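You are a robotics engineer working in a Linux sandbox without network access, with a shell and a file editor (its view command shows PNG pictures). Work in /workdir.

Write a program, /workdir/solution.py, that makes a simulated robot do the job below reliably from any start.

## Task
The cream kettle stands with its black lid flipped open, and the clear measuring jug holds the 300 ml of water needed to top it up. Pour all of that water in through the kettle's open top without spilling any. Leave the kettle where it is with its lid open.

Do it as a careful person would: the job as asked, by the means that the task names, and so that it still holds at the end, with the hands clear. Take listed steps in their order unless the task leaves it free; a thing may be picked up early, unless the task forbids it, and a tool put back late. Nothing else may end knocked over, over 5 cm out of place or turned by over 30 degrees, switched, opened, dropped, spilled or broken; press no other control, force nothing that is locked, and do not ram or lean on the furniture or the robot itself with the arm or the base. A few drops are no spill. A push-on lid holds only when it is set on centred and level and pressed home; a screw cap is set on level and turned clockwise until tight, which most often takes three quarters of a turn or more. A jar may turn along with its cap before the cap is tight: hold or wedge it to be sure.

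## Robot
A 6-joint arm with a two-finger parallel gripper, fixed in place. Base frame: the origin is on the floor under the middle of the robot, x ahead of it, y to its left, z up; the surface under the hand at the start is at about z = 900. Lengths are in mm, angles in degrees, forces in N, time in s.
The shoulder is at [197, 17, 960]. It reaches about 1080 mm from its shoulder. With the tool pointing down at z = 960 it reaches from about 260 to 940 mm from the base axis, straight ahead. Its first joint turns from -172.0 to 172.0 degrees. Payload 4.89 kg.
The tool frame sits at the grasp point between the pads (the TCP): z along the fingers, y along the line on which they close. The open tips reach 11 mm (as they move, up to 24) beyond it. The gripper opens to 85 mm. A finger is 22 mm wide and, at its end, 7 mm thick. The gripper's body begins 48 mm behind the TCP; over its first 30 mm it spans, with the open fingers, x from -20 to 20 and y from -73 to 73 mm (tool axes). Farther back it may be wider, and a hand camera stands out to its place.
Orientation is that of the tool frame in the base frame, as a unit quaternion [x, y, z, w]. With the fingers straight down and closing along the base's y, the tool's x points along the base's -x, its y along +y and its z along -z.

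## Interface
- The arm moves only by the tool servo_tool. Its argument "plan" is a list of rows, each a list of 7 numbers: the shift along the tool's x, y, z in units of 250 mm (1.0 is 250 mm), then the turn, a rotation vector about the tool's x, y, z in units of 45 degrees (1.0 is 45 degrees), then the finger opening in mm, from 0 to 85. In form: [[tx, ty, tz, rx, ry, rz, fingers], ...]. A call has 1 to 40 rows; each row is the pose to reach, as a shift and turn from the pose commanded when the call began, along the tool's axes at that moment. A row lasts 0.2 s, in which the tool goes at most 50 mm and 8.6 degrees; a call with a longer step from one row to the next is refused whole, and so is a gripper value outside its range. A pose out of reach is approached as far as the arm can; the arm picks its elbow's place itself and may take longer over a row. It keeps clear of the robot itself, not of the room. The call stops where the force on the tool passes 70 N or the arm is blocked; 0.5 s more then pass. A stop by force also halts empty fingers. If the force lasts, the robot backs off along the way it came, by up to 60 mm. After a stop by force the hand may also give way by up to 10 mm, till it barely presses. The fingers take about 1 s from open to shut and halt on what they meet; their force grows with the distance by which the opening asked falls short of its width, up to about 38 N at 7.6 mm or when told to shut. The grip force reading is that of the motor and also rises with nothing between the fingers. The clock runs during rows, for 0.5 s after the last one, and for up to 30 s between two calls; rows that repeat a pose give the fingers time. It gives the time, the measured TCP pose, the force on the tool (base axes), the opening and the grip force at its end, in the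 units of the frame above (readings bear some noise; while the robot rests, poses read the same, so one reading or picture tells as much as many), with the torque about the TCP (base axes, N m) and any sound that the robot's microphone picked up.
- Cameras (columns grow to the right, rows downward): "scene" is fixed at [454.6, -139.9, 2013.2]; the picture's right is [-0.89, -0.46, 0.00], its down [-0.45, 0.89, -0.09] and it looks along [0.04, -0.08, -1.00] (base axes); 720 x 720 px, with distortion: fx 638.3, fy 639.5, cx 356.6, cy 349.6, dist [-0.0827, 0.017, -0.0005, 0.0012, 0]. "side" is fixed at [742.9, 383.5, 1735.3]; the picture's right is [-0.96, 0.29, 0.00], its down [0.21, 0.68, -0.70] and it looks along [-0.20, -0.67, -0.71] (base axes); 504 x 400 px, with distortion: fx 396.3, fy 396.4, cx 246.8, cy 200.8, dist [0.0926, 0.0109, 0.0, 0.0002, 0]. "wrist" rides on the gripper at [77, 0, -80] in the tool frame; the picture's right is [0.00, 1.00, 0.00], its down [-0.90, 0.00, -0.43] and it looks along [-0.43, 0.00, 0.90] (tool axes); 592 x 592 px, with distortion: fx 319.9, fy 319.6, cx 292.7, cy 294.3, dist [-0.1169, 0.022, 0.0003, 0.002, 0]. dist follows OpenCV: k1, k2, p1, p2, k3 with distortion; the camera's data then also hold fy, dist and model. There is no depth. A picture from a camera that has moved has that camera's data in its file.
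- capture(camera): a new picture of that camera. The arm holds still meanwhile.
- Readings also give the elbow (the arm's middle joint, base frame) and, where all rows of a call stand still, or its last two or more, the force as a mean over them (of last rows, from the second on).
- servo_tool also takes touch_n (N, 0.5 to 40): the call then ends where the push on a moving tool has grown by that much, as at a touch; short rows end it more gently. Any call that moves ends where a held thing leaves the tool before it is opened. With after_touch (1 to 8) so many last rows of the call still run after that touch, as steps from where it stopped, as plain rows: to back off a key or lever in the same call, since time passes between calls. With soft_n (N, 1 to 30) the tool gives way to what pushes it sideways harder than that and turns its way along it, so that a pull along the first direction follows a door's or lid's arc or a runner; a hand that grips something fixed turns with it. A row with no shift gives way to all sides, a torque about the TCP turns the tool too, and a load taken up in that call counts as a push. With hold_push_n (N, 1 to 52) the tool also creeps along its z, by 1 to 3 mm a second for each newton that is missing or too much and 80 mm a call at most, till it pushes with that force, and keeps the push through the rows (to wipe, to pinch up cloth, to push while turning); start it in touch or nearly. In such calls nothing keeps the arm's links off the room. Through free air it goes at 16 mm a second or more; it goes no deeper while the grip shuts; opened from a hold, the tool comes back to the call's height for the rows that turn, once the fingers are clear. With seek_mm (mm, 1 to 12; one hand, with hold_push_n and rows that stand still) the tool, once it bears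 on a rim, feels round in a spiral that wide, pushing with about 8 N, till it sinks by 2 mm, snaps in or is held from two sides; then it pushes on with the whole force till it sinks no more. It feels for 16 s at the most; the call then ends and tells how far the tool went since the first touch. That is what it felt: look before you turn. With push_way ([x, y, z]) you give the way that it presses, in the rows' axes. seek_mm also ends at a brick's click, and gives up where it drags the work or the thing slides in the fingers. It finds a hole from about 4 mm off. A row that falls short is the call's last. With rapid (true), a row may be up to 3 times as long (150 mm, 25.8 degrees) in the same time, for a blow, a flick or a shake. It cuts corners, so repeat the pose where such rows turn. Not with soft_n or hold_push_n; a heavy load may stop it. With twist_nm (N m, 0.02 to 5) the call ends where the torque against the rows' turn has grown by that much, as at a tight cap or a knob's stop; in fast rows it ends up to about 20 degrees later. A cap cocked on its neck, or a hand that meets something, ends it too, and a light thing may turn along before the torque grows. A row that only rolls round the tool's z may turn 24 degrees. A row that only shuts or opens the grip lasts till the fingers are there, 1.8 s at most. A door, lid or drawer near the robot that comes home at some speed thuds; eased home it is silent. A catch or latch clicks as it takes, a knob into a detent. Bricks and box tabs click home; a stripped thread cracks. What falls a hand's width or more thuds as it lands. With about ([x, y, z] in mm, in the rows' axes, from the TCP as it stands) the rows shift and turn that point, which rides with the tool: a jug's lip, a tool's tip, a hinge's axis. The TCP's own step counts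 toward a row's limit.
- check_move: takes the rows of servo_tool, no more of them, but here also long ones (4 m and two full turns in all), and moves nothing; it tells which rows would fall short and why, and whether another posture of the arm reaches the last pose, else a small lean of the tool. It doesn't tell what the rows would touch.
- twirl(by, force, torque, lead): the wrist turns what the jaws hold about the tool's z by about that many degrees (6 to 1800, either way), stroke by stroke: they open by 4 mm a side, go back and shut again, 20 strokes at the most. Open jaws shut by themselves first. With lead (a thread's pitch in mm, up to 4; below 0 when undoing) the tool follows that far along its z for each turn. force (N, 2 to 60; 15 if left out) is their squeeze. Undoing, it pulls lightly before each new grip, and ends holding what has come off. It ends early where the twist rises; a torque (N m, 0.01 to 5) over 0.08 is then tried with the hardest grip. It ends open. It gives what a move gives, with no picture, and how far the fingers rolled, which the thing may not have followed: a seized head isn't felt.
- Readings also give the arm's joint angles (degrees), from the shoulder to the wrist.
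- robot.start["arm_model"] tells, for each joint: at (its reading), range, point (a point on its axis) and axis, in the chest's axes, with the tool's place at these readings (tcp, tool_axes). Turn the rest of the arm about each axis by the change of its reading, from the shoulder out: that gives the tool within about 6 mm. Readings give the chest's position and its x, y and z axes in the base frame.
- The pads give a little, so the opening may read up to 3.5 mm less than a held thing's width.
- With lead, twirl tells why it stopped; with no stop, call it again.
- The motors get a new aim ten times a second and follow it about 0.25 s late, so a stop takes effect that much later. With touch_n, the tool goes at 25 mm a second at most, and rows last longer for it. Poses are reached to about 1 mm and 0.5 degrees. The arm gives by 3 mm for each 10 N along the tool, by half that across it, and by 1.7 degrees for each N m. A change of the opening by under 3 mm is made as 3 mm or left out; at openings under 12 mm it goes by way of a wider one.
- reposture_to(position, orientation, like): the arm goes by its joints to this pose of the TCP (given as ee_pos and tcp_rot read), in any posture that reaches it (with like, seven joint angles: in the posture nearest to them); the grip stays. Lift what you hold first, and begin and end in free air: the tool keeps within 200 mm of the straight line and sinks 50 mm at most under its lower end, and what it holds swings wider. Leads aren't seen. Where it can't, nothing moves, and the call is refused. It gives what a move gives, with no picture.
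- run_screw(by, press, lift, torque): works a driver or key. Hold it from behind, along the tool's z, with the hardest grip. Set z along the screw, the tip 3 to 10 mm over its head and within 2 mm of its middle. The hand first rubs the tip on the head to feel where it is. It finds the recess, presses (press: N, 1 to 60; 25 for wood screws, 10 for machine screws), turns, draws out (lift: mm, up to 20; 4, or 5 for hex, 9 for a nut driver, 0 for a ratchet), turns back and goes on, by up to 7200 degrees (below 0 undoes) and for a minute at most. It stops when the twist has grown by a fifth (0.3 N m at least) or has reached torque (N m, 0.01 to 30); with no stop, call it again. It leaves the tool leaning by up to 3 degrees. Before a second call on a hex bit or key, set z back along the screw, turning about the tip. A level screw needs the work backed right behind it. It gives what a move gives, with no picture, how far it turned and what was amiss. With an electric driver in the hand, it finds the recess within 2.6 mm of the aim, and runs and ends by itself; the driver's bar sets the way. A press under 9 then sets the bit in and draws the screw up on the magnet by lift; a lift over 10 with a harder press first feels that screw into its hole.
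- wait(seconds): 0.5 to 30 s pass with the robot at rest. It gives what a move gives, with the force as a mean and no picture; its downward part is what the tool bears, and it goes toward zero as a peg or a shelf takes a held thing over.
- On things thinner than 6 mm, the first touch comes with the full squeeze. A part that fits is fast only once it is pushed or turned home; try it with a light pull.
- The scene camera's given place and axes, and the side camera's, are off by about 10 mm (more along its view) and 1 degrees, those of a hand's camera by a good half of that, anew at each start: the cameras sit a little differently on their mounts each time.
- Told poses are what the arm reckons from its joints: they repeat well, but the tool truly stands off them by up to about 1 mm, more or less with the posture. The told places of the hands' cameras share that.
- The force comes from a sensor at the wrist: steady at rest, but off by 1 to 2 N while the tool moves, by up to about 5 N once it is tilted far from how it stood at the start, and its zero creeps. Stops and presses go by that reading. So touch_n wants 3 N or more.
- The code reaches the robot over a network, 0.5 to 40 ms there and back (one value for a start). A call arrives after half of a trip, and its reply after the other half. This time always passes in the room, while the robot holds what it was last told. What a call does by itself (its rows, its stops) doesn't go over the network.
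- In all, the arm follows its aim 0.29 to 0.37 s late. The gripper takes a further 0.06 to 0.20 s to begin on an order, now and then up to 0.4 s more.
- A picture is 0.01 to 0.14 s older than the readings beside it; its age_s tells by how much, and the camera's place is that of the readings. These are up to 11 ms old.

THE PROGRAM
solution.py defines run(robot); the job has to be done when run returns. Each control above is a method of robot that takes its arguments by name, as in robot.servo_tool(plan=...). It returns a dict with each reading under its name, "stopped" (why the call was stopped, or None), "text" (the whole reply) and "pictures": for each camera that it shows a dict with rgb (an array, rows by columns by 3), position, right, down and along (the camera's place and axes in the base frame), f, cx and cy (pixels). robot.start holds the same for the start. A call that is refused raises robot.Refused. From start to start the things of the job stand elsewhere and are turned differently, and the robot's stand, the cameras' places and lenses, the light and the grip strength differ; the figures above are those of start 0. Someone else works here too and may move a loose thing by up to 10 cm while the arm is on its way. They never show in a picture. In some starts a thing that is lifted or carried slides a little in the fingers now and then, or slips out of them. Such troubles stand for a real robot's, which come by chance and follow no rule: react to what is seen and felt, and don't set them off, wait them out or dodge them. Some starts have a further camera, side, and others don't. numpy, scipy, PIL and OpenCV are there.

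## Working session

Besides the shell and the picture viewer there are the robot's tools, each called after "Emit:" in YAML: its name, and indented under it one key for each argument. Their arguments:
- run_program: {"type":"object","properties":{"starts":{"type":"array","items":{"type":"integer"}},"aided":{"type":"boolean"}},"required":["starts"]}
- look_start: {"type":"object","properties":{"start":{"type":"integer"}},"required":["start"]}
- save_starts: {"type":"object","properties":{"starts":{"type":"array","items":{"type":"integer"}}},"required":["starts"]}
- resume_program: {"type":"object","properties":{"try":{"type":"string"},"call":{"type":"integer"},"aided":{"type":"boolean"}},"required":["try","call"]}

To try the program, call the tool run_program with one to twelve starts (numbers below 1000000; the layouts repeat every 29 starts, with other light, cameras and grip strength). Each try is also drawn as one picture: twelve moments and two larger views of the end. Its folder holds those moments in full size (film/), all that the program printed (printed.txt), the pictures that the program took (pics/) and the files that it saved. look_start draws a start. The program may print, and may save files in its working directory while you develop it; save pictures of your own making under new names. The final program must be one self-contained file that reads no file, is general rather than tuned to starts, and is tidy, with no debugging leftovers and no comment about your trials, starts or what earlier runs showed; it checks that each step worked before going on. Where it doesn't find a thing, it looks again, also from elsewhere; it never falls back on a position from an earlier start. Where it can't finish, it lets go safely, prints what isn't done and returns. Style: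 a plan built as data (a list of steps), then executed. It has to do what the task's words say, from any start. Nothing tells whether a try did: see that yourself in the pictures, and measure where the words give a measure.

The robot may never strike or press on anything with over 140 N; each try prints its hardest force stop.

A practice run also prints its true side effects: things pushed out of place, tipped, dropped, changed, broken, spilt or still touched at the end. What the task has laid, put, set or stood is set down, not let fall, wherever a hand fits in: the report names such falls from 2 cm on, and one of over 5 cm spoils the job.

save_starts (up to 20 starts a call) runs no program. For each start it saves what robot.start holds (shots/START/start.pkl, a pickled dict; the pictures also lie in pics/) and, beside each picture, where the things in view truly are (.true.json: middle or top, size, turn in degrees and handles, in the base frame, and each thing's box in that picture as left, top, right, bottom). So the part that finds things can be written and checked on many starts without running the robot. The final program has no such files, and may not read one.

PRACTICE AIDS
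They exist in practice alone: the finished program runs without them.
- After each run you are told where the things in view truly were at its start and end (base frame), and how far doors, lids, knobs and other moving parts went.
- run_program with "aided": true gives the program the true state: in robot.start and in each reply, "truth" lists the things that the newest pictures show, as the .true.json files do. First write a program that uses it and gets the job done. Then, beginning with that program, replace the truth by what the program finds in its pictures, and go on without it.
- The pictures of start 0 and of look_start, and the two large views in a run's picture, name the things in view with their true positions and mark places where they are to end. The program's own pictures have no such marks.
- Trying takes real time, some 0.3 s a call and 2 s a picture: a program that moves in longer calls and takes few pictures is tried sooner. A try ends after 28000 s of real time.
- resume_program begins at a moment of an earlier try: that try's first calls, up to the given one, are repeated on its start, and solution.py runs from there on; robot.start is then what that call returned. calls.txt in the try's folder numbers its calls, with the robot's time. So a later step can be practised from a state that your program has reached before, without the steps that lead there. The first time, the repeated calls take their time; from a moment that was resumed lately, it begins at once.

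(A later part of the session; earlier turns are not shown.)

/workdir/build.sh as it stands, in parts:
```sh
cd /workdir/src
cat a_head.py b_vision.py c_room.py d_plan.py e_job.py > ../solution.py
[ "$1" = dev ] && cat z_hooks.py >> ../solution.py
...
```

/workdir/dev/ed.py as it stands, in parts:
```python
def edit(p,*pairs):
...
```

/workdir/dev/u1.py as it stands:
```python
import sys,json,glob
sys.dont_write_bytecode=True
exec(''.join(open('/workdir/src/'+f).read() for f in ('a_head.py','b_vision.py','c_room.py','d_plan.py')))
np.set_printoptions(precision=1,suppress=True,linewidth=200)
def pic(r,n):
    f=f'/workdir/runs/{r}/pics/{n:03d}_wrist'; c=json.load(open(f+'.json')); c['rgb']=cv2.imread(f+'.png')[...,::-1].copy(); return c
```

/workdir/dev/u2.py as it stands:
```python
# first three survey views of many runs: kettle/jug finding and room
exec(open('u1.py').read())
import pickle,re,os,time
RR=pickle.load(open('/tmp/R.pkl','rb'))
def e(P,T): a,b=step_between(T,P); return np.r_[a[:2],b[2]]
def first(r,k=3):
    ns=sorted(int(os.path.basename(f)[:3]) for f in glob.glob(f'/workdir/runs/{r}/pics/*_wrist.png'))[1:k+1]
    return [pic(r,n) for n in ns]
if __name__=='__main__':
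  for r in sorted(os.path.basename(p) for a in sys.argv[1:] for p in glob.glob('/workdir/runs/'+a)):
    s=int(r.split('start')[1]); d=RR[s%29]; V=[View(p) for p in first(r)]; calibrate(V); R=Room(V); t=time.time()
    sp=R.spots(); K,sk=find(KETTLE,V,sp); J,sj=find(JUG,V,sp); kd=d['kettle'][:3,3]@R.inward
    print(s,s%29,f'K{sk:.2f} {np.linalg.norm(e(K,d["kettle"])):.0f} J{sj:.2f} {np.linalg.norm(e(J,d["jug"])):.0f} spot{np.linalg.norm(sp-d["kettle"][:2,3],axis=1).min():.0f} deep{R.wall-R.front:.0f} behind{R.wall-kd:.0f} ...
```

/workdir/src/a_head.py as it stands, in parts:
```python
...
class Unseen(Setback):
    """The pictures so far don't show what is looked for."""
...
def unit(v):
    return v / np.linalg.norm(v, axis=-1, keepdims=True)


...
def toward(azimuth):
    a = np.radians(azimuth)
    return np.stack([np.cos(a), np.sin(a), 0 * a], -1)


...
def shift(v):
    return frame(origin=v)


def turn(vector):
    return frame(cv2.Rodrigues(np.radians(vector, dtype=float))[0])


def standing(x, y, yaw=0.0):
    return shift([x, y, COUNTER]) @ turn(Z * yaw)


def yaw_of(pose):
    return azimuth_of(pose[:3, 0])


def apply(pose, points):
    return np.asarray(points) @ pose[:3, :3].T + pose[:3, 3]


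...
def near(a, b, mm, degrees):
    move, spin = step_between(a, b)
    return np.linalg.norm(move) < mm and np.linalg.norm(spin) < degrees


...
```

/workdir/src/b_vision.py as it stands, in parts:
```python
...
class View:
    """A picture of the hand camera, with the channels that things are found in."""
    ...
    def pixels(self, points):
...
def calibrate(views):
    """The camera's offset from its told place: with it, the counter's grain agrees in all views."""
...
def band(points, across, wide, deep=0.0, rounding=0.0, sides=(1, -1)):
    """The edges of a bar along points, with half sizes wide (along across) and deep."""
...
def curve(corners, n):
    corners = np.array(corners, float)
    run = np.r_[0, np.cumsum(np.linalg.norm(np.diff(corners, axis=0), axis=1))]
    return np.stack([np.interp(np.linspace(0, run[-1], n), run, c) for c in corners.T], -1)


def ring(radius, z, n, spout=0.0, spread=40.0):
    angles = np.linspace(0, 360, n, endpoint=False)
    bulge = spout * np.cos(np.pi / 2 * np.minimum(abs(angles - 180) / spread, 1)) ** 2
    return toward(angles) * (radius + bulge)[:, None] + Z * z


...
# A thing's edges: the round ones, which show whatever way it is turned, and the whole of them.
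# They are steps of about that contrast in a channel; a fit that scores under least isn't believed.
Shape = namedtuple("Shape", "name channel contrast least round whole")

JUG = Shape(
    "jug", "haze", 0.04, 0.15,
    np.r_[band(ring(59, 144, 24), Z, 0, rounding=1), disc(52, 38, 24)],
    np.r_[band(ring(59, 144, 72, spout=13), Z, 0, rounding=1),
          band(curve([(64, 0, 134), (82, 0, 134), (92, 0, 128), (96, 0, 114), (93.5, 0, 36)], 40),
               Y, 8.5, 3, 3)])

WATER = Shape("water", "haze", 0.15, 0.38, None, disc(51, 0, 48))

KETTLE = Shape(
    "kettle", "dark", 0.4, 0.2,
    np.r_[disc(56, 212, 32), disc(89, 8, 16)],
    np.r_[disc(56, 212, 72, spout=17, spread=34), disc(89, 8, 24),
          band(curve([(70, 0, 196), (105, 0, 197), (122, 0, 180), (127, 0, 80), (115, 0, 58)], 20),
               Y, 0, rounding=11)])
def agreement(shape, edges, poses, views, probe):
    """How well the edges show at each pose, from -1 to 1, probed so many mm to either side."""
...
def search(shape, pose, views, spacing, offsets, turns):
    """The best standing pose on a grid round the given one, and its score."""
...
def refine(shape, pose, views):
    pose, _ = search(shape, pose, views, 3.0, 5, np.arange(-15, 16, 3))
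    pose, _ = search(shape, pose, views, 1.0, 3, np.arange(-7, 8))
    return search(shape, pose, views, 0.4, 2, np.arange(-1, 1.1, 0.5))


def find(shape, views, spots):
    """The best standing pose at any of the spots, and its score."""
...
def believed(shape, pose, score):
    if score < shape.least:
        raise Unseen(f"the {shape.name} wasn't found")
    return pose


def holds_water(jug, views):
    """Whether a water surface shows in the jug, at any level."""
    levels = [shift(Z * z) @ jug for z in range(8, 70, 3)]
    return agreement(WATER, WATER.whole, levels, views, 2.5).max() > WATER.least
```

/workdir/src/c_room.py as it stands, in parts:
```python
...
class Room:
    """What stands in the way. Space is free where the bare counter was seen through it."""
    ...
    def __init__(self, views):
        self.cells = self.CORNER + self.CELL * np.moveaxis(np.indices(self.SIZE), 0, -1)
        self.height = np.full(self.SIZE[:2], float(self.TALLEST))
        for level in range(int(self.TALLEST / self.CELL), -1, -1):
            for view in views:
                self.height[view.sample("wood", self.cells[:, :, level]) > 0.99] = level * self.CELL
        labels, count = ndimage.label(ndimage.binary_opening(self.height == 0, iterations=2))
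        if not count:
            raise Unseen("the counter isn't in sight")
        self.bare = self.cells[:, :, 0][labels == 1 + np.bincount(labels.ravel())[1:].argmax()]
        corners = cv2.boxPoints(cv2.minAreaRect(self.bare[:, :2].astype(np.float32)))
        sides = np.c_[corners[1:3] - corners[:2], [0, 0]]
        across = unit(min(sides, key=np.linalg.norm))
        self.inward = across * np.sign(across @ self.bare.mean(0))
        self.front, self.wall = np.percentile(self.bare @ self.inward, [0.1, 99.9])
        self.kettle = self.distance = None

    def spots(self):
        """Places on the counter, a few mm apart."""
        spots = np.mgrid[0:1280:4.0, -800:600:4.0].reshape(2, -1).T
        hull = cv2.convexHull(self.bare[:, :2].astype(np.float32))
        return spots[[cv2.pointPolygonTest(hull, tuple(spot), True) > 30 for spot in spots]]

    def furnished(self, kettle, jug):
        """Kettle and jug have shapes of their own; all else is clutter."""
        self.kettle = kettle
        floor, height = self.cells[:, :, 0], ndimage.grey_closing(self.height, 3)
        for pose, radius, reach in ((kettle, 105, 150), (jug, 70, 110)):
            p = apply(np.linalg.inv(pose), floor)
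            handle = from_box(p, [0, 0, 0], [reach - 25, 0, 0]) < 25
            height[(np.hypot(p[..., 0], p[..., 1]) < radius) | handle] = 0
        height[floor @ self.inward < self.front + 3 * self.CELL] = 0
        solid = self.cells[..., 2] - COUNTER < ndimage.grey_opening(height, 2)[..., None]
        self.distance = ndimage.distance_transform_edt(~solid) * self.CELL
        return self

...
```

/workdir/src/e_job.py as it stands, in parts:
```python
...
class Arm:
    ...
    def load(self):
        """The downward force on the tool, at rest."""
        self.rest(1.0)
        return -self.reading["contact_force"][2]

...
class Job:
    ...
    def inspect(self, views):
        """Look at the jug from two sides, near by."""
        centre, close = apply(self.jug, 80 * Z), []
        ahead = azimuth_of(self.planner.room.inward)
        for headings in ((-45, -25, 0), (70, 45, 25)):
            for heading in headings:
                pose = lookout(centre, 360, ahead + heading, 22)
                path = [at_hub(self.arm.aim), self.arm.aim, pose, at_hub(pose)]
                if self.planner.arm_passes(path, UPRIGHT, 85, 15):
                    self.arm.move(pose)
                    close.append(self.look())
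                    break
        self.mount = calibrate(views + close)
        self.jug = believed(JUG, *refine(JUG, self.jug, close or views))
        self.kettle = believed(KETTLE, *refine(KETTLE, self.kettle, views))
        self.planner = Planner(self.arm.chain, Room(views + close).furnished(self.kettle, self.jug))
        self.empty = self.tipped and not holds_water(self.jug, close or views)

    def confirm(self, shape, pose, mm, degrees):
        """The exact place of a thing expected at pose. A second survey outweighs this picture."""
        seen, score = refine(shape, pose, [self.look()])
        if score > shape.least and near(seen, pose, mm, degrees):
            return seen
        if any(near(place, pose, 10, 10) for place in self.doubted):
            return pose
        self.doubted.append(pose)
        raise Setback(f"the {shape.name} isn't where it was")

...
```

View /tmp/b.png

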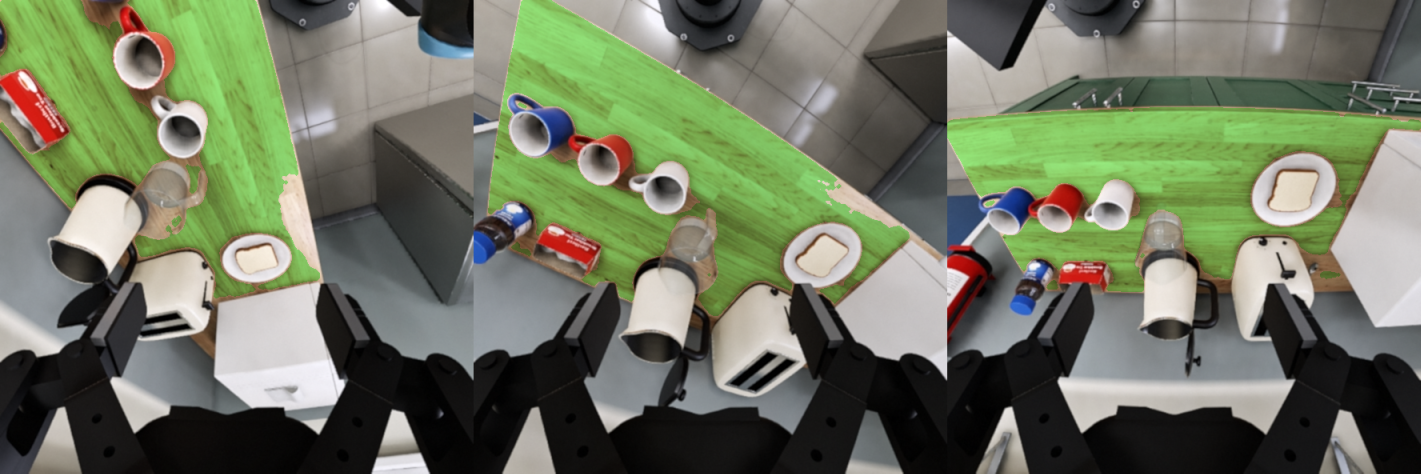

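```bash
cd /workdir/dev && python - <<'E'
from ed import edit
edit('c_room.py',
('''        labels, count = ndimage.label(ndimage.binary_opening(self.height == 0, iterations=2))
        if not count:
            raise Unseen("the counter isn't in sight")
        self.bare = self.cells[:, :, 0][labels == 1 + np.bincount(labels.ravel())[1:].argmax()]
        corners = cv2.boxPoints(cv2.minAreaRect(self.bare[:, :2].astype(np.float32)))
        sides = np.c_[corners[1:3] - corners[:2], [0, 0]]
        across = unit(min(sides, key=np.linalg.norm))
        self.inward = across * np.sign(across @ self.bare.mean(0))
        self.front, self.wall = np.percentile(self.bare @ self.inward, [0.1, 99.9])
''','''        patches = ndimage.binary_opening(self.height == 0, iterations=2)
        if not patches.any():
            raise Unseen("the counter isn't in sight")
        # Things on the counter cut it into patches; those that lie near each other are one.
        groups = ndimage.label(ndimage.binary_dilation(patches, iterations=6))[0] * patches
        bare = self.cells[:, :, 0][groups == np.bincount(groups[patches]).argmax()]
        self.corners = cv2.boxPoints(cv2.minAreaRect(bare[:, :2].astype(np.float32)))
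        sides = np.c_[self.corners[1:3] - self.corners[:2], [0, 0]]
        across = unit(min(sides, key=np.linalg.norm))
        self.inward = across * np.sign(across @ bare.mean(0))
        self.front, self.wall = np.percentile(bare @ self.inward, [0.1, 99.9])
'''),
('''        hull = cv2.convexHull(self.bare[:, :2].astype(np.float32))
        return spots[[cv2.pointPolygonTest(hull, tuple(spot), True) > 30 for spot in spots]]
''','''        return spots[[cv2.pointPolygonTest(self.corners, tuple(spot), True) > 20 for spot in spots]]
'''),
('''        self.kettle = kettle
        floor''','''        self.kettle, self.wall = kettle, max(self.wall, kettle[:3, 3] @ self.inward + 89)
        floor'''))
edit('b_vision.py',
('''# They are steps of about that contrast in a channel; a fit that scores under least isn't believed.
Shape = namedtuple("Shape", "name channel contrast least round whole")
''','''# They are steps of about that contrast in a channel. To be believed, a fit has to reach the score
# found in a survey, and the score seen in one picture, where the hand may be in the way.
Shape = namedtuple("Shape", "name channel contrast found seen round whole")
'''),
('"jug", "haze", 0.04, 0.15,','"jug", "haze", 0.04, 0.16, 0.15,'),
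('"water", "haze", 0.15, 0.38, None','"water", "haze", 0.15, None, 0.38, None'),
('"kettle", "dark", 0.4, 0.2,','"kettle", "dark", 0.4, 0.33, 0.2,'),
('if score < shape.least:','if score < shape.found:'),
('> WATER.least','> WATER.seen'))
edit('e_job.py',
('score > shape.least and','score > shape.seen and'),
('*refine(KETTLE, self.kettle, views))','*refine(KETTLE, self.kettle, views[-3:]))'))
E
export OMP_NUM_THREADS=1; (python u2.py '018*' '019_start24[0-5]' > /tmp/a.txt &  python u2.py '019_start24[6-9]' '019_start25*' '020*' > /tmp/b.txt; wait); paste /tmp/a.txt /tmp/b.txt | sed 's/spot[12] //g'
python - <<'E'
exec(open('u2.py').read().split("if __name__")[0])
r='020_start254'; ns=(5,7,10,13,16,19,22); V=[View(pic(r,n)) for n in ns]; calibrate(V); d=RR[22]
print([v.pose[:3,3] for v in V])
print('per view K',[round(refine(KETTLE,d['kettle'],[v])[1],2) for v in V],'J',[round(refine(JUG,d['jug'],[v])[1],2) for v in V])
E
```

```text
200 26 K0.51 2 J0.28 1 deep588 behind188 az-45 5s	246 14 K0.55 3 J0.29 1 deep594 behind158 az-45 6s
201 27 K0.54 3 J0.29 2 deep588 behind229 az-45 6s	247 15 K0.53 3 J0.28 3 deep588 behind193 az-45 5s
202 28 K0.57 4 J0.27 3 deep588 behind183 az-45 6s	248 16 K0.55 3 J0.25 2 deep594 behind218 az-45 6s
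203 0 K0.56 3 J0.30 2 deep588 behind188 az-45 6s	249 17 K0.55 5 J0.27 2 deep594 behind143 az-45 6s
204 1 K0.56 2 J0.31 2 deep588 behind192 az-45 6s	250 18 K0.57 1 J0.35 2 deep594 behind190 az-45 6s
205 2 K0.47 4 J0.29 1 deep583 behind187 az-45 6s	251 19 K0.53 4 J0.38 2 deep588 behind187 az-45 6s
206 3 K0.56 2 J0.28 1 deep591 behind123 az-45 6s	252 20 K0.56 3 J0.29 4 deep588 behind187 az-45 6s
207 4 K0.55 1 J0.30 1 deep588 behind116 az-45 6s	253 21 K0.53 9 J0.31 1 deep588 behind131 az-45 6s
208 5 K0.53 4 J0.25 2 deep588 behind156 az-45 6s	254 22 K0.54 2 J0.23 2 deep594 behind124 az-45 6s
209 6 K0.54 3 J0.28 1 deep588 behind123 az-45 6s	255 23 K0.57 3 J0.28 2 deep594 behind194 az-45 6s
210 7 K0.52 7 J0.23 1 deep588 behind183 az-45 6s	256 24 K0.54 9 J0.23 5 deep588 behind184 az-45 6s
211 8 K0.55 4 J0.28 4 deep588 behind187 az-45 6s	257 25 K0.50 3 J0.28 1 deep583 behind158 az-45 6s
240 8 K0.54 3 J0.30 3 deep588 behind187 az-45 6s	258 26 K0.48 4 J0.27 3 deep594 behind188 az-45 5s
241 9 K0.55 4 J0.26 2 deep588 behind156 az-45 6s	259 27 K0.53 2 J0.28 1 deep591 behind227 az-44 6s
242 10 K0.50 10 J0.28 2 deep583 behind136 az-45 6s	260 28 K0.56 3 J0.26 1 deep594 behind189 az-45 6s
243 11 K0.55 2 J0.31 1 deep588 behind188 az-45 6s	261 0 K0.56 4 J0.30 4 deep588 behind188 az-45 6s
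244 12 K0.56 5 J0.29 3 deep588 behind188 az-45 6s	262 1 K0.55 6 J0.28 1 deep583 behind181 az-45 6s
245 13 K0.57 2 J0.31 3 deep588 behind188 az-45 6s	263 2 K0.46 5 J0.26 3 deep588 behind187 az-45 6s
[array([ 359.8, -199.5, 1437.2]), array([ 391.4,  -92.4, 1440.7]), array([ 420.7,  123.5, 1437.5]), array([ 464.7,   94.6, 1426.5]), array([ 595.9, -117.2, 1321.9]), array([ 424.3,  123.8, 1415.4]), array([ 594.4, -116. , 1321.4])]
per view K [np.float64(0.52), np.float64(0.55), np.float64(0.55), np.float64(0.37), np.float64(0.48), np.float64(0.41), np.float64(0.48)] J [np.float64(0.27), np.float64(0.24), np.float64(0.2), np.float64(0.2), np.float64(0.32), np.float64(0.22), np.float64(0.32)]
```

```bash
cd /workdir/dev && python - <<'E'
exec(open('u2.py').read().split("if __name__")[0])
r='020_start260'
V=[View(pic(r,n)) for n in (5,8,10,13,17)]; m=calibrate(V)
W=[View(pic(r,n),m) for n in (123,125,128)]; J,s=find(JUG,W,Room(V).spots()); J,s=refine(JUG,J,[View(pic(r,n),m) for n in (130,134)]); print('after touch',J[:2,3],yaw_of(J),s)
ims=[]
for n in (43,52,101,109,141):
    v=View(pic(r,n),m); sp=np.mgrid[-120:121:4.,-120:121:4.].reshape(2,-1).T+J[:2,3]
    best=max((refine(JUG,standing(x,y,a),[v]) for x,y in J[:2,3]+np.mgrid[-90:91:30.,-90:91:30.].reshape(2,-1).T for a in (-115,)),key=lambda f:f[1]); print(n,best[0][:2,3],round(yaw_of(best[0])),round(best[1],2))
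    if n in(109,141):
        im=pic(r,n)['rgb'][...,::-1].copy()
        for p in v.pixels(apply(best[0],JUG.whole[::2,:3])): cv2.circle(im,tuple(int(x) for x in p),1,(0,0,255),-1)
        ims.append(im)
cv2.imwrite('/tmp/b.png',cv2.resize(np.hstack(ims),None,fx=.8,fy=.8,interpolation=cv2.INTER_AREA))
E
```

```text
after touch [707.2 -17.4] -116.00000000000001 0.3347064367996175
43 [709.8 -12.4] -116 0.28
52 [708.6 -15.4] -116 0.28
101 [705.2 -17.8] -114 0.31
109 [706.6 -16.8] -115 0.26
141 [706.6 -15. ] -116 0.29
```

View /tmp/b.png

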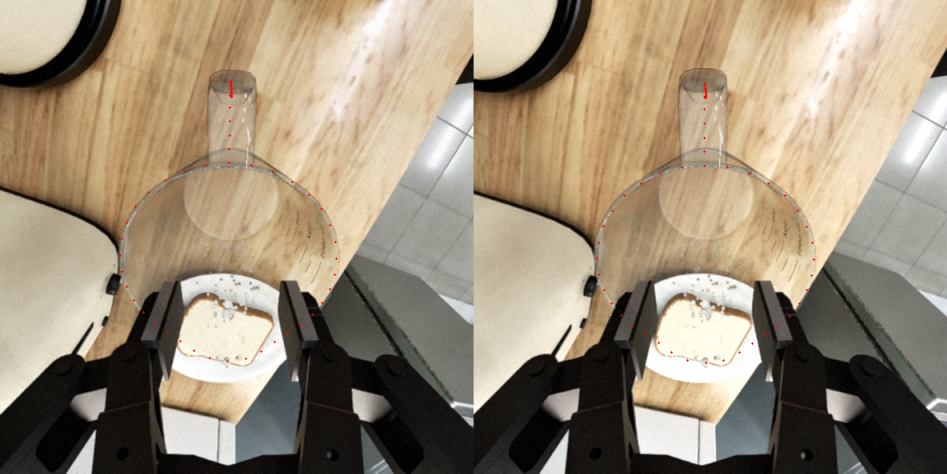

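```bash
cd /workdir && cat > solution.py <<'E'
def run(robot):
    print({k: v for k, v in robot.start.items() if k not in ('pictures', 'arm_model', 'text')})
    print(robot.wait(seconds=1)['text'])
    robot.capture(camera='wrist')
E
```

```text
(no output)
```

Emit:
resume_program:
  try: "020_start260"
  call: 85
  aided: true

```text
start 260: the program ran to its end; ended at 264 s after 2 calls; force stops 0; side effects: mixing jug is still touched; picture: runs/021_start260/film.png
truly, at the start (base frame, mm): measuring jug middle [670.0, 3.0, 972.0], turned 133.0 degrees; kettle middle [809.0, -252.0, 1014.0], turned 45.0 degrees; mug middle [406.0, -274.0, 947.0], turned -140.0 degrees; mug middle [313.0, -366.0, 947.0], turned -165.0 degrees; mug middle [497.0, -182.0, 947.0], turned -115.0 degrees
truly, at the end (base frame, mm): measuring jug middle [701.0, -30.0, 972.0], turned -116.0 degrees; kettle middle [809.0, -252.0, 1014.0], turned 45.0 degrees; mug middle [497.0, -182.0, 947.0], turned -115.0 degrees; kettle lid middle [824.0, -236.0, 1172.0], turned to 81.8 degrees (shut 0.0, open 82.0); toaster browning dial middle [859.0, 8.0, 938.0], turned to 100.0 degrees (shut 0.0, open 250.0); kettle base middle [786.0, -275.0, 911.0], turned -135.0 degrees; toaster lever middle [957.0, -48.0, 1026.0], slid to -0.0 (shut 0.0, open 76.0); toaster cancel button middle [904.0, 48.0, 938.0], slid to -0.0 (shut 0.0, open 2.0); slice of bread middle [793.0, 144.0, 913.0]; toaster middle [979.0, -70.0, 995.0], turned -135.0 degrees; side plate middle [794.0, 143.0, 910.0], turned 45.0 degrees; kettle switch middle [894.0, -303.0, 938.0], turned to 0.0 degrees (shut 0.0, open 14.0); mug middle [406.0, -274.0, 947.0], turned -140.0 degrees; tea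 box middle [672.0, -488.0, 939.0], turned -135.0 degrees
truly, parts that move: kettle lid turns from 0 (shut) to 82 (open) degrees: 82 at the start, 81.8 to 82 on the way, 81.8 at the end; toaster browning dial turns from 0 (shut) to 250 (open) degrees: 100 at the start, 100 to 100 on the way, 100 at the end; toaster lever slides from 0 (shut) to 76 (open) mm: -0 at the start, -0 to -0 on the way, -0 at the end; toaster cancel button slides from 0 (shut) to 2 (open) mm: -0 at the start, -0 to -0 on the way, -0 at the end; kettle switch turns from 0 (shut) to 14 (open) degrees: 0 at the start, 0 to 0 on the way, 0 at the end
me': 'mug', 'centre': [497.0, -182.0, 947.0], 'size': [116.0, 78.0, 95.0], 'yaw': -115.0, 'tilt': 0, 'foot_top_z': [900.0, 995.0], 'handles': [[475.0, -230.0, 955.0]]}, {'name': 'kettle lid', 'centre': [824.0, -236.0, 1172.0], 'handles': [[839.0, -221.0, 1192.0]], 'moves': 'turns', 'axis': [-0.71, 0.71, 0.0], 'pivot': [830.0, -230.0, 1115.0], 'now': 81.8, 'shut_open': [0.0, 82.0]}, {'name': 'toaster browning dial', 'centre': [859.0, 8.0, 938.0], 'handles': [[858.0, 9.0, 938.0]], 'moves': 'turns', 'axis': [0.71, -0.71, 0.0], 'pivot': [863.0, 4.0, 938.0], 'now': 100.0, 'shut_open': [0.0, 250.0]}, {'name': 'kettle base', 'centre': [786.0, -275.0, 911.0], 'size': [179.0, 179.0, 23.0], 'yaw': -135.0, 'tilt': 0, 'foot_top_z': [900.0, 923.0]}, {'name': 'toaster lever', 'centre': [957.0, -48.0, 1026.0], 'handles': [[873.0, 36.0, 1063.0]], 'moves': 'slides', 'axis': [0.0, 0.0, -1.0], 'now': -0.0, 'shut_open': [0.0, 76.0]}, {'name': 'toaster cancel button', 'centre': [904.0, 48.0, 938.0], 'handles': [[903.0, 49.0, 938.0]], 'moves': 'slides', 'axis': [0.71, -0.71, 0.0], 'now': -0.0, 'shut_open': [0.0, 2.0]}, {'name': 'slice of bread', 'centre': [793.0, 144.0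, 913.0], 'corners': [[786.0, 212.0, 917.0], [725.0, 148.0, 909.0], [790.0, 76.0, 910.0], [861.0, 143.0, 913.0]], 'top_z': 919.0}, {'name': 'toaster', 'centre': [979.0, -70.0, 995.0], 'size': [170.0, 270.0, 190.0], 'yaw': -135.0, 'tilt': 0, 'foot_top_z': [900.0, 1090.0]}, {'name': 'side plate', 'centre': [794.0, 143.0, 910.0], 'size': [200.0, 197.0, 20.0], 'yaw': 45.0, 'tilt': 0, 'foot_top_z': [900.0, 920.0]}, {'name': 'kettle switch', 'centre': [894.0, -303.0, 938.0], 'handles': [[899.0, -304.0, 942.0]], 'moves': 'turns', 'axis': [0.26, 0.97, 0.0], 'pivot': [857.0, -293.0, 938.0], 'now': 0.0, 'shut_open': [0.0, 14.0]}, {'name': 'mug', 'centre': [406.0, -274.0, 947.0], 'size': [116.0, 78.0, 95.0], 'yaw': -140.0, 'tilt': 0, 'foot_top_z': [900.0, 995.0], 'handles': [[364.0, -308.0, 955.0]]}, {'name': 'tea box', 'centre': [672.0, -488.0, 939.0], 'size': [140.0, 66.0, 78.0], 'yaw': -135.0, 'tilt': 0, 'foot_top_z': [900.0, 978.0]}]}
time: 264.1
ee_pos: [682.2, -102.6, 1057.0]
tcp_rot: [-0.602, 0.799, 0.002, 0.002]
contact_force: [-0.6, 0.8, 0.3]
mean force: [-0.63, 0.79, 0.66]
torque: [-0.06, -0.07, 0.0]
width: 45.9
gripper_force: 0.1
joint angles: [-21.8, 17.8, 0.0, 81.8, 99.5, 89.7, -95.8]
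elbow: [183.0, -42.0, 1365.0]
chest position: [-0.0, 0.0, 959.9]
chest axes: [[1.0, 0.0, 0.0], [0.0, 1.0, 0.0], [0.0, 0.0, 1.0]]
```

```bash
cd /workdir && head -c 900 runs/021_start260/printed.txt; echo; ls runs/021_start260/pics | tail -3; python - <<'E'
import numpy as np,cv2,glob
from scipy.spatial.transform import Rotation as R
c=np.array([701,-30])-14.3*np.array([np.cos(np.radians(-116)),np.sin(np.radians(-116))])
M=R.from_euler('z',-116,degrees=True).as_matrix()
print('tcp in jug',M.T@(np.array([682.2,-102.6,1057])-np.r_[c,900]), (M.T@R.from_quat([-0.602,0.799,0.002,0.002]).as_matrix()).round(2))
f=sorted(glob.glob('runs/021_start260/pics/*wrist.png'))[-1]; cv2.imwrite('/tmp/b.png',cv2.resize(cv2.imread(f)[200:500,150:450],None,fx=2,fy=2))
E
```

```text
{'stopped': "stopped in row 7: the force on the tool changed by as much as was asked; the commanded pose now lies on the row's line, as far along as the tool got", 'time': 262.5, 'ee_pos': [682.3, -102.6, 1056.9], 'tcp_rot': [-0.602, 0.798, 0.003, 0.001], 'contact_force': [-0.4, 0.9, 1.5], 'torque': [-0.07, -0.04, 0.01], 'width': 45.9, 'gripper_force': 0.2, 'joint angles': [-21.8, 17.9, 0.0, 81.6, 99.3, 89.7, -95.8], 'elbow': [184.1, -42.0, 1364.0], "joints allow a turn about the tool's z of": [270.0, -80.0], 'chest position': [-0.0, 0.0, 959.9], 'chest axes': [[1.0, 0.0, 0.0], [0.0, 1.0, 0.0], [0.0, 0.0, 1.0]], 'stopped in row 7': "the force on the tool changed by as much as was asked; the commanded pose now lies on the row's line, as far along as the tool got", 'truth': [{'name': 'measuring jug', 'centre': [701.0, -30.0, 973.0], 'size': [173.0, 120.0, 145.0], 'yaw': -116.0, 'tilt': 0, 
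116_wrist.json
116_wrist.png
tcp in jug [ 87.79382532  14.92841719 157.        ] [[ 0.98  0.17 -0.01]
 [ 0.17 -0.98 -0.  ]
 [-0.01  0.   -1.  ]]
```

View /tmp/b.png

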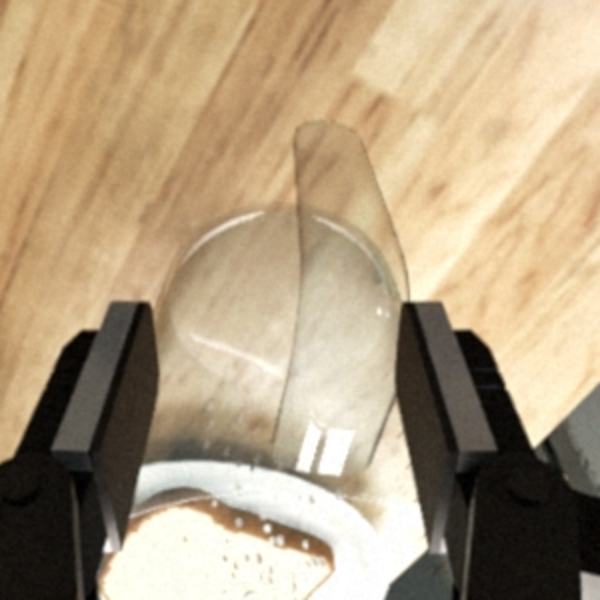

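```bash
cd /workdir/dev && cat > y1.py <<'E'
exec(open('u2.py').read().split("if __name__")[0])
def profile(v,J,yaws):
    out=[]
    for a in yaws:
        p,_=search(JUG,J@turn(Z*a),[v],1.5,4,[0]); p,s=search(JUG,p,[v],0.5,2,[0]); out.append(s)
    return np.array(out)
if __name__=='__main__':
  r='020_start260'
  V=[View(pic(r,n)) for n in (5,8,10,13,17)]; m=calibrate(V)
  c=np.array([701,-30,0])-14.3*toward(-116); T=standing(c[0],c[1],-116); v=View(pic(r,109),m)
  print((100*profile(v,T,range(-16,17,2))).round())
  rng=np.random.default_rng(0)
  for i in range(8):
    S=T@shift([*rng.normal(0,2,2),0])@turn(Z*rng.normal(0,2)); P,s=refine(JUG,S,[v]); print(e(P,T),round(s,2),end=' | ')
  h=v.haze; h=np.clip((h-np.median(h[100:300,200:400]))*700+128,0,255).astype(np.uint8)
  im=pic(r,109)['rgb'][...,::-1]
  cv2.imwrite('/tmp/b.png',cv2.resize(np.hstack([im[50:300,170:420],cv2.cvtColor(h,8)[50:300,170:420]]),None,fx=2,fy=2))
E
python y1.py
```

```text
[18. 18. 21. 20. 17. 19. 17. 19. 26. 21. 16. 19. 19. 23. 20. 18. 17.]
[-1.7 -0.8 -0.2] 0.26 | [ 0.  -0.7  0.7] 0.27 | [-1.6 -0.8 -0.4] 0.26 | [ 0.1 -1.1 10.1] 0.23 | [-0.  -0.8 10. ] 0.24 | [-1.6 -0.7 -0.1] 0.26 | [ 0.1 -0.9  0.2] 0.27 | [-1.6 -0.8 -0.3] 0.26 | 
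```

View /tmp/b.png

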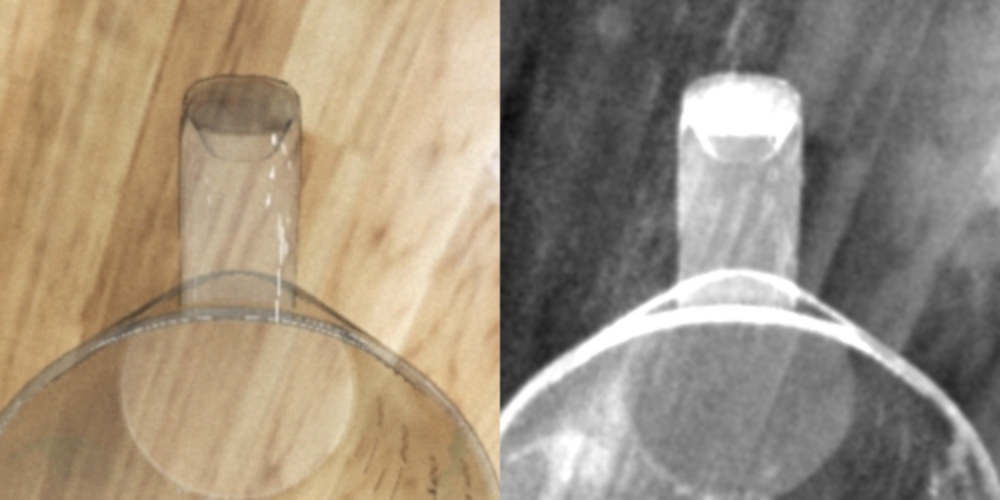

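```bash
cd /workdir/dev && cat > y2.py <<'E'
exec(open('u2.py').read().split("if __name__")[0])
def tj(T): j=T['measuring jug']; c=np.array(j['centre'])-14.3*toward(j['yaw']); return standing(c[0],c[1],j['yaw'])
S=[]
for f in sorted(glob.glob('/workdir/runs/01[3-6]*/log.pkl')):
    L=pickle.load(open(f,'rb'))
    for i,en in enumerate(L):
        if en['step'].startswith('find') or 'fits' not in en or en['fits'][0][0]!='haze': continue
        ch,p0,p,s,vp=en['fits'][0]; T=tj(en['truth']); cam=apply(np.linalg.inv(T),vp[:3,3])
        if not near(p0,T,25,20): continue
        kind='side' if abs(en['tool'][2,2])<.8 else 'endon' if np.hypot(cam[0]-77,cam[1])<22 else 'over' if np.hypot(cam[0]+17,cam[1])<22 else 'rim'
        S.append(dict(name=f.split('/')[3][4:]+f':{i}',pic=en['pic'],vp=vp,T=T,kind=kind))
pickle.dump(S,open('/tmp/S.pkl','wb'))
import collections; print(collections.Counter(s['kind'] for s in S))
E
python y2.py; cat > y3.py <<'E'
exec(open('u2.py').read().split("if __name__")[0])
S=pickle.load(open('/tmp/S.pkl','rb'))
def refine2(shape,pose,views):
    starts = pose, search(shape, pose, views, 3.0, 5, np.arange(-15, 16, 3))[0]
    fits = [search(shape, start, views, 1.0, 3, np.arange(-7, 8)) for start in starts]
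    return search(shape, max(fits, key=lambda f:f[1])[0], views, 0.4, 2, np.arange(-1, 1.1, 0.5))
def model(top,bar,wide=8.5):
    return JUG._replace(whole=np.r_[band(ring(59, 144, 72, spout=13), Z, 0, rounding=1),
      band(np.r_[curve([(64, 0, 134), (82, 0, 134), (92, 0, 128)], top),curve([(94,0,121),(96, 0, 114), (93.5, 0, 36)], bar)],Y, wide, 3, 3)])
VAR={'now':(JUG,refine),'r2':(JUG,refine2),'top20':(model(20,28),refine2),'top30':(model(30,28),refine2),'top30w8':(model(30,28,7.5),refine2)}
for name in sys.argv[1:]:
    sh,rf=VAR[name]; rng=np.random.default_rng(0); res={}
    for s in S:
        v=View(s['pic']); v.pose=s['vp']
        for k in range(2):
            P,sc=rf(sh,s['T']@shift([*rng.normal(0,2,2),0])@turn(Z*rng.normal(0,2.5)),[v])
            h=apply(np.linalg.inv(s['T'])@P,[93,0,0]); res.setdefault(s['kind'],[]).append((h[0]-93,h[1],e(P,s['T'])[2],sc))
    for k,a in res.items():
        a=np.array(a); print(name,k,len(a),'hx max %.1f hy max %.1f n>5 %d yaw max %.1f n>5 %d score min %.2f p10 %.2f med %.2f'%(abs(a[:,0]).max(),abs(a[:,1]).max(),(abs(a[:,1])>5).sum(),abs(a[:,2]).max(),(abs(a[:,2])>5).sum(),a[:,3].min(),np.percentile(a[:,3],10),np.median(a[:,3])),flush=True)
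E
export OMP_NUM_THREADS=1; (timeout 550 python y3.py now top20 > /tmp/a.txt & timeout 550 python y3.py r2 top30 > /tmp/b.txt; wait); cat /tmp/a.txt /tmp/b.txt
```

```text
Counter({'side': 88, 'rim': 65, 'over': 52, 'endon': 34})
now rim 130 hx max 14.2 hy max 18.8 n>5 2 yaw max 14.8 n>5 8 score min 0.11 p10 0.16 med 0.29
now side 176 hx max 3.4 hy max 16.8 n>5 60 yaw max 12.7 n>5 11 score min 0.13 p10 0.17 med 0.25
now over 104 hx max 2.4 hy max 2.5 n>5 0 yaw max 1.5 n>5 0 score min 0.35 p10 0.36 med 0.40
now endon 68 hx max 3.7 hy max 15.6 n>5 1 yaw max 10.8 n>5 1 score min 0.20 p10 0.25 med 0.29
top20 rim 130 hx max 3.8 hy max 2.8 n>5 0 yaw max 10.0 n>5 2 score min 0.13 p10 0.17 med 0.32
top20 side 176 hx max 3.6 hy max 18.1 n>5 58 yaw max 13.2 n>5 21 score min 0.16 p10 0.19 med 0.27
top20 over 104 hx max 2.4 hy max 2.6 n>5 0 yaw max 1.5 n>5 0 score min 0.34 p10 0.36 med 0.41
top20 endon 68 hx max 4.3 hy max 2.5 n>5 0 yaw max 1.8 n>5 0 score min 0.24 p10 0.28 med 0.33
r2 rim 130 hx max 5.4 hy max 2.8 n>5 0 yaw max 11.5 n>5 1 score min 0.13 p10 0.17 med 0.29
r2 side 176 hx max 3.4 hy max 15.0 n>5 58 yaw max 12.7 n>5 15 score min 0.15 p10 0.18 med 0.25
r2 over 104 hx max 2.4 hy max 2.5 n>5 0 yaw max 1.5 n>5 0 score min 0.35 p10 0.36 med 0.40
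r2 endon 68 hx max 3.7 hy max 2.5 n>5 0 yaw max 1.7 n>5 0 score min 0.20 p10 0.25 med 0.29
top30 rim 130 hx max 4.0 hy max 24.1 n>5 1 yaw max 10.0 n>5 4 score min 0.12 p10 0.17 med 0.35
top30 side 176 hx max 4.2 hy max 15.3 n>5 57 yaw max 13.2 n>5 22 score min 0.18 p10 0.20 med 0.29
top30 over 104 hx max 2.3 hy max 7.1 n>5 2 yaw max 3.5 n>5 0 score min 0.32 p10 0.37 med 0.41
top30 endon 68 hx max 4.3 hy max 2.5 n>5 0 yaw max 1.8 n>5 0 score min 0.27 p10 0.32 med 0.36
```

```bash
cd /workdir/dev && cat > y4.py <<'E'
exec(open('y3.py').read().split("VAR=")[0])
MARKS=np.array([[0,0,0,1],[90,0,0,1.]]).T
def mk(pull,two=True):
    def srch(shape,pose,views,spacing,offsets,turns,expected):
        offsets = spacing * np.arange(-offsets, offsets + 1)
        poses = np.repeat([pose @ turn(Z * angle) for angle in turns], len(offsets) ** 2, 0)
        poses[:, :2, 3] += np.tile(list(itertools.product(offsets, offsets)), (len(turns), 1))
        scores = agreement(shape, shape.whole, poses, views, max(spacing, 1.2))
        worth = scores - pull*np.linalg.norm((poses-expected)@MARKS,axis=1).sum(1)
        return poses[worth.argmax()], worth.max(), scores[worth.argmax()]
    def rf(shape,pose,views):
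        starts = [srch(shape, pose, views, 3.0, 5, np.arange(-15, 16, 3),pose)[0]]+[pose]*two
        fits = [srch(shape, start, views, 1.0, 3, np.arange(-7, 8),pose) for start in starts]
        return srch(shape, max(fits, key=lambda f:f[1])[0], views, 0.4, 2, np.arange(-1, 1.1, 0.5),pose)[::2]
    return rf
for name in sys.argv[1:]:
    top,pull,two=name.split(','); sh=model(int(top),28) if int(top) else JUG; rf=mk(float(pull),int(two)); rng=np.random.default_rng(0); res={}
    for s in S:
        v=View(s['pic']); v.pose=s['vp']
        for k,(a,b) in enumerate(((1.5,1.5),(5,4))):
            P,sc=rf(sh,s['T']@shift([*rng.normal(0,a,2),0])@turn(Z*rng.normal(0,b)),[v])
            h=apply(np.linalg.inv(s['T'])@P,[93,0,0]); res.setdefault((s['kind'] if s['kind'] in('side','rim') else 'top',k),[]).append((h[0]-93,h[1],e(P,s['T'])[2],sc))
    for k,a in sorted(res.items()):
        a=np.array(a); print(name,*k,len(a),'hx %.1f hy mean %.1f max %.1f n>5 %d yaw %.1f n>5 %d score min %.2f p10 %.2f'%(abs(a[:,0]).max(),a[:,1].mean(),abs(a[:,1]).max(),(abs(a[:,1])>5).sum(),abs(a[:,2]).max(),(abs(a[:,2])>5).sum(),a[:,3].min(),np.percentile(a[:,3],10)),flush=True)
E
export OMP_NUM_THREADS=1; (timeout 570 python y4.py 20,0.003,1 20,0.003,0 > /tmp/a.txt & timeout 570 python y4.py 20,0.006,1 20,0.0015,1 > /tmp/b.txt; wait); cat /tmp/a.txt /tmp/b.txt
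```

```text
20,0.003,1 rim 0 65 hx 3.3 hy mean -0.2 max 2.7 n>5 0 yaw 2.2 n>5 0 score min 0.13 p10 0.18
20,0.003,1 rim 1 65 hx 18.1 hy mean 0.3 max 15.8 n>5 2 yaw 6.7 n>5 3 score min 0.06 p10 0.16
20,0.003,1 side 0 88 hx 2.6 hy mean 0.3 max 10.5 n>5 16 yaw 9.1 n>5 3 score min 0.16 p10 0.18
20,0.003,1 side 1 88 hx 3.3 hy mean 0.3 max 22.6 n>5 26 yaw 12.4 n>5 7 score min 0.15 p10 0.18
20,0.003,1 top 0 86 hx 3.7 hy mean 0.0 max 2.7 n>5 0 yaw 1.6 n>5 0 score min 0.24 p10 0.30
20,0.003,1 top 1 86 hx 3.9 hy mean 0.2 max 15.7 n>5 1 yaw 10.5 n>5 1 score min 0.22 p10 0.30
20,0.003,0 rim 0 65 hx 3.3 hy mean -0.2 max 2.7 n>5 0 yaw 5.1 n>5 1 score min 0.11 p10 0.18
20,0.003,0 rim 1 65 hx 18.1 hy mean 0.1 max 14.6 n>5 1 yaw 6.7 n>5 3 score min 0.12 p10 0.16
20,0.003,0 side 0 88 hx 2.6 hy mean 0.3 max 10.5 n>5 17 yaw 9.1 n>5 2 score min 0.15 p10 0.17
20,0.003,0 side 1 88 hx 3.3 hy mean 0.2 max 20.2 n>5 25 yaw 9.9 n>5 7 score min 0.14 p10 0.18
20,0.003,0 top 0 86 hx 3.7 hy mean 0.0 max 2.7 n>5 0 yaw 1.6 n>5 0 score min 0.24 p10 0.30
20,0.003,0 top 1 86 hx 3.9 hy mean 0.2 max 15.7 n>5 1 yaw 10.5 n>5 1 score min 0.22 p10 0.30
20,0.006,1 rim 0 65 hx 3.3 hy mean -0.2 max 2.7 n>5 0 yaw 1.7 n>5 0 score min 0.13 p10 0.17
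20,0.006,1 rim 1 65 hx 19.4 hy mean 0.3 max 15.8 n>5 2 yaw 5.9 n>5 1 score min 0.06 p10 0.14
20,0.006,1 side 0 88 hx 2.5 hy mean 0.6 max 7.1 n>5 10 yaw 6.1 n>5 2 score min 0.12 p10 0.17
20,0.006,1 side 1 88 hx 3.4 hy mean 0.3 max 20.9 n>5 20 yaw 11.9 n>5 6 score min 0.07 p10 0.17
20,0.006,1 top 0 86 hx 3.7 hy mean 0.1 max 6.6 n>5 1 yaw 3.1 n>5 0 score min 0.24 p10 0.30
20,0.006,1 top 1 86 hx 3.9 hy mean 0.4 max 15.7 n>5 2 yaw 10.5 n>5 2 score min 0.19 p10 0.30
20,0.0015,1 rim 0 65 hx 3.5 hy mean -0.2 max 2.7 n>5 0 yaw 2.6 n>5 0 score min 0.13 p10 0.18
20,0.0015,1 rim 1 65 hx 18.1 hy mean 0.1 max 14.6 n>5 1 yaw 6.7 n>5 3 score min 0.12 p10 0.16
20,0.0015,1 side 0 88 hx 3.9 hy mean 0.3 max 15.7 n>5 23 yaw 9.1 n>5 5 score min 0.17 p10 0.19
20,0.0015,1 side 1 88 hx 3.0 hy mean 0.1 max 22.6 n>5 29 yaw 12.4 n>5 9 score min 0.15 p10 0.18
20,0.0015,1 top 0 86 hx 3.7 hy mean -0.0 max 2.7 n>5 0 yaw 1.6 n>5 0 score min 0.24 p10 0.30
20,0.0015,1 top 1 86 hx 3.9 hy mean 0.2 max 15.7 n>5 1 yaw 10.5 n>5 1 score min 0.22 p10 0.29
```

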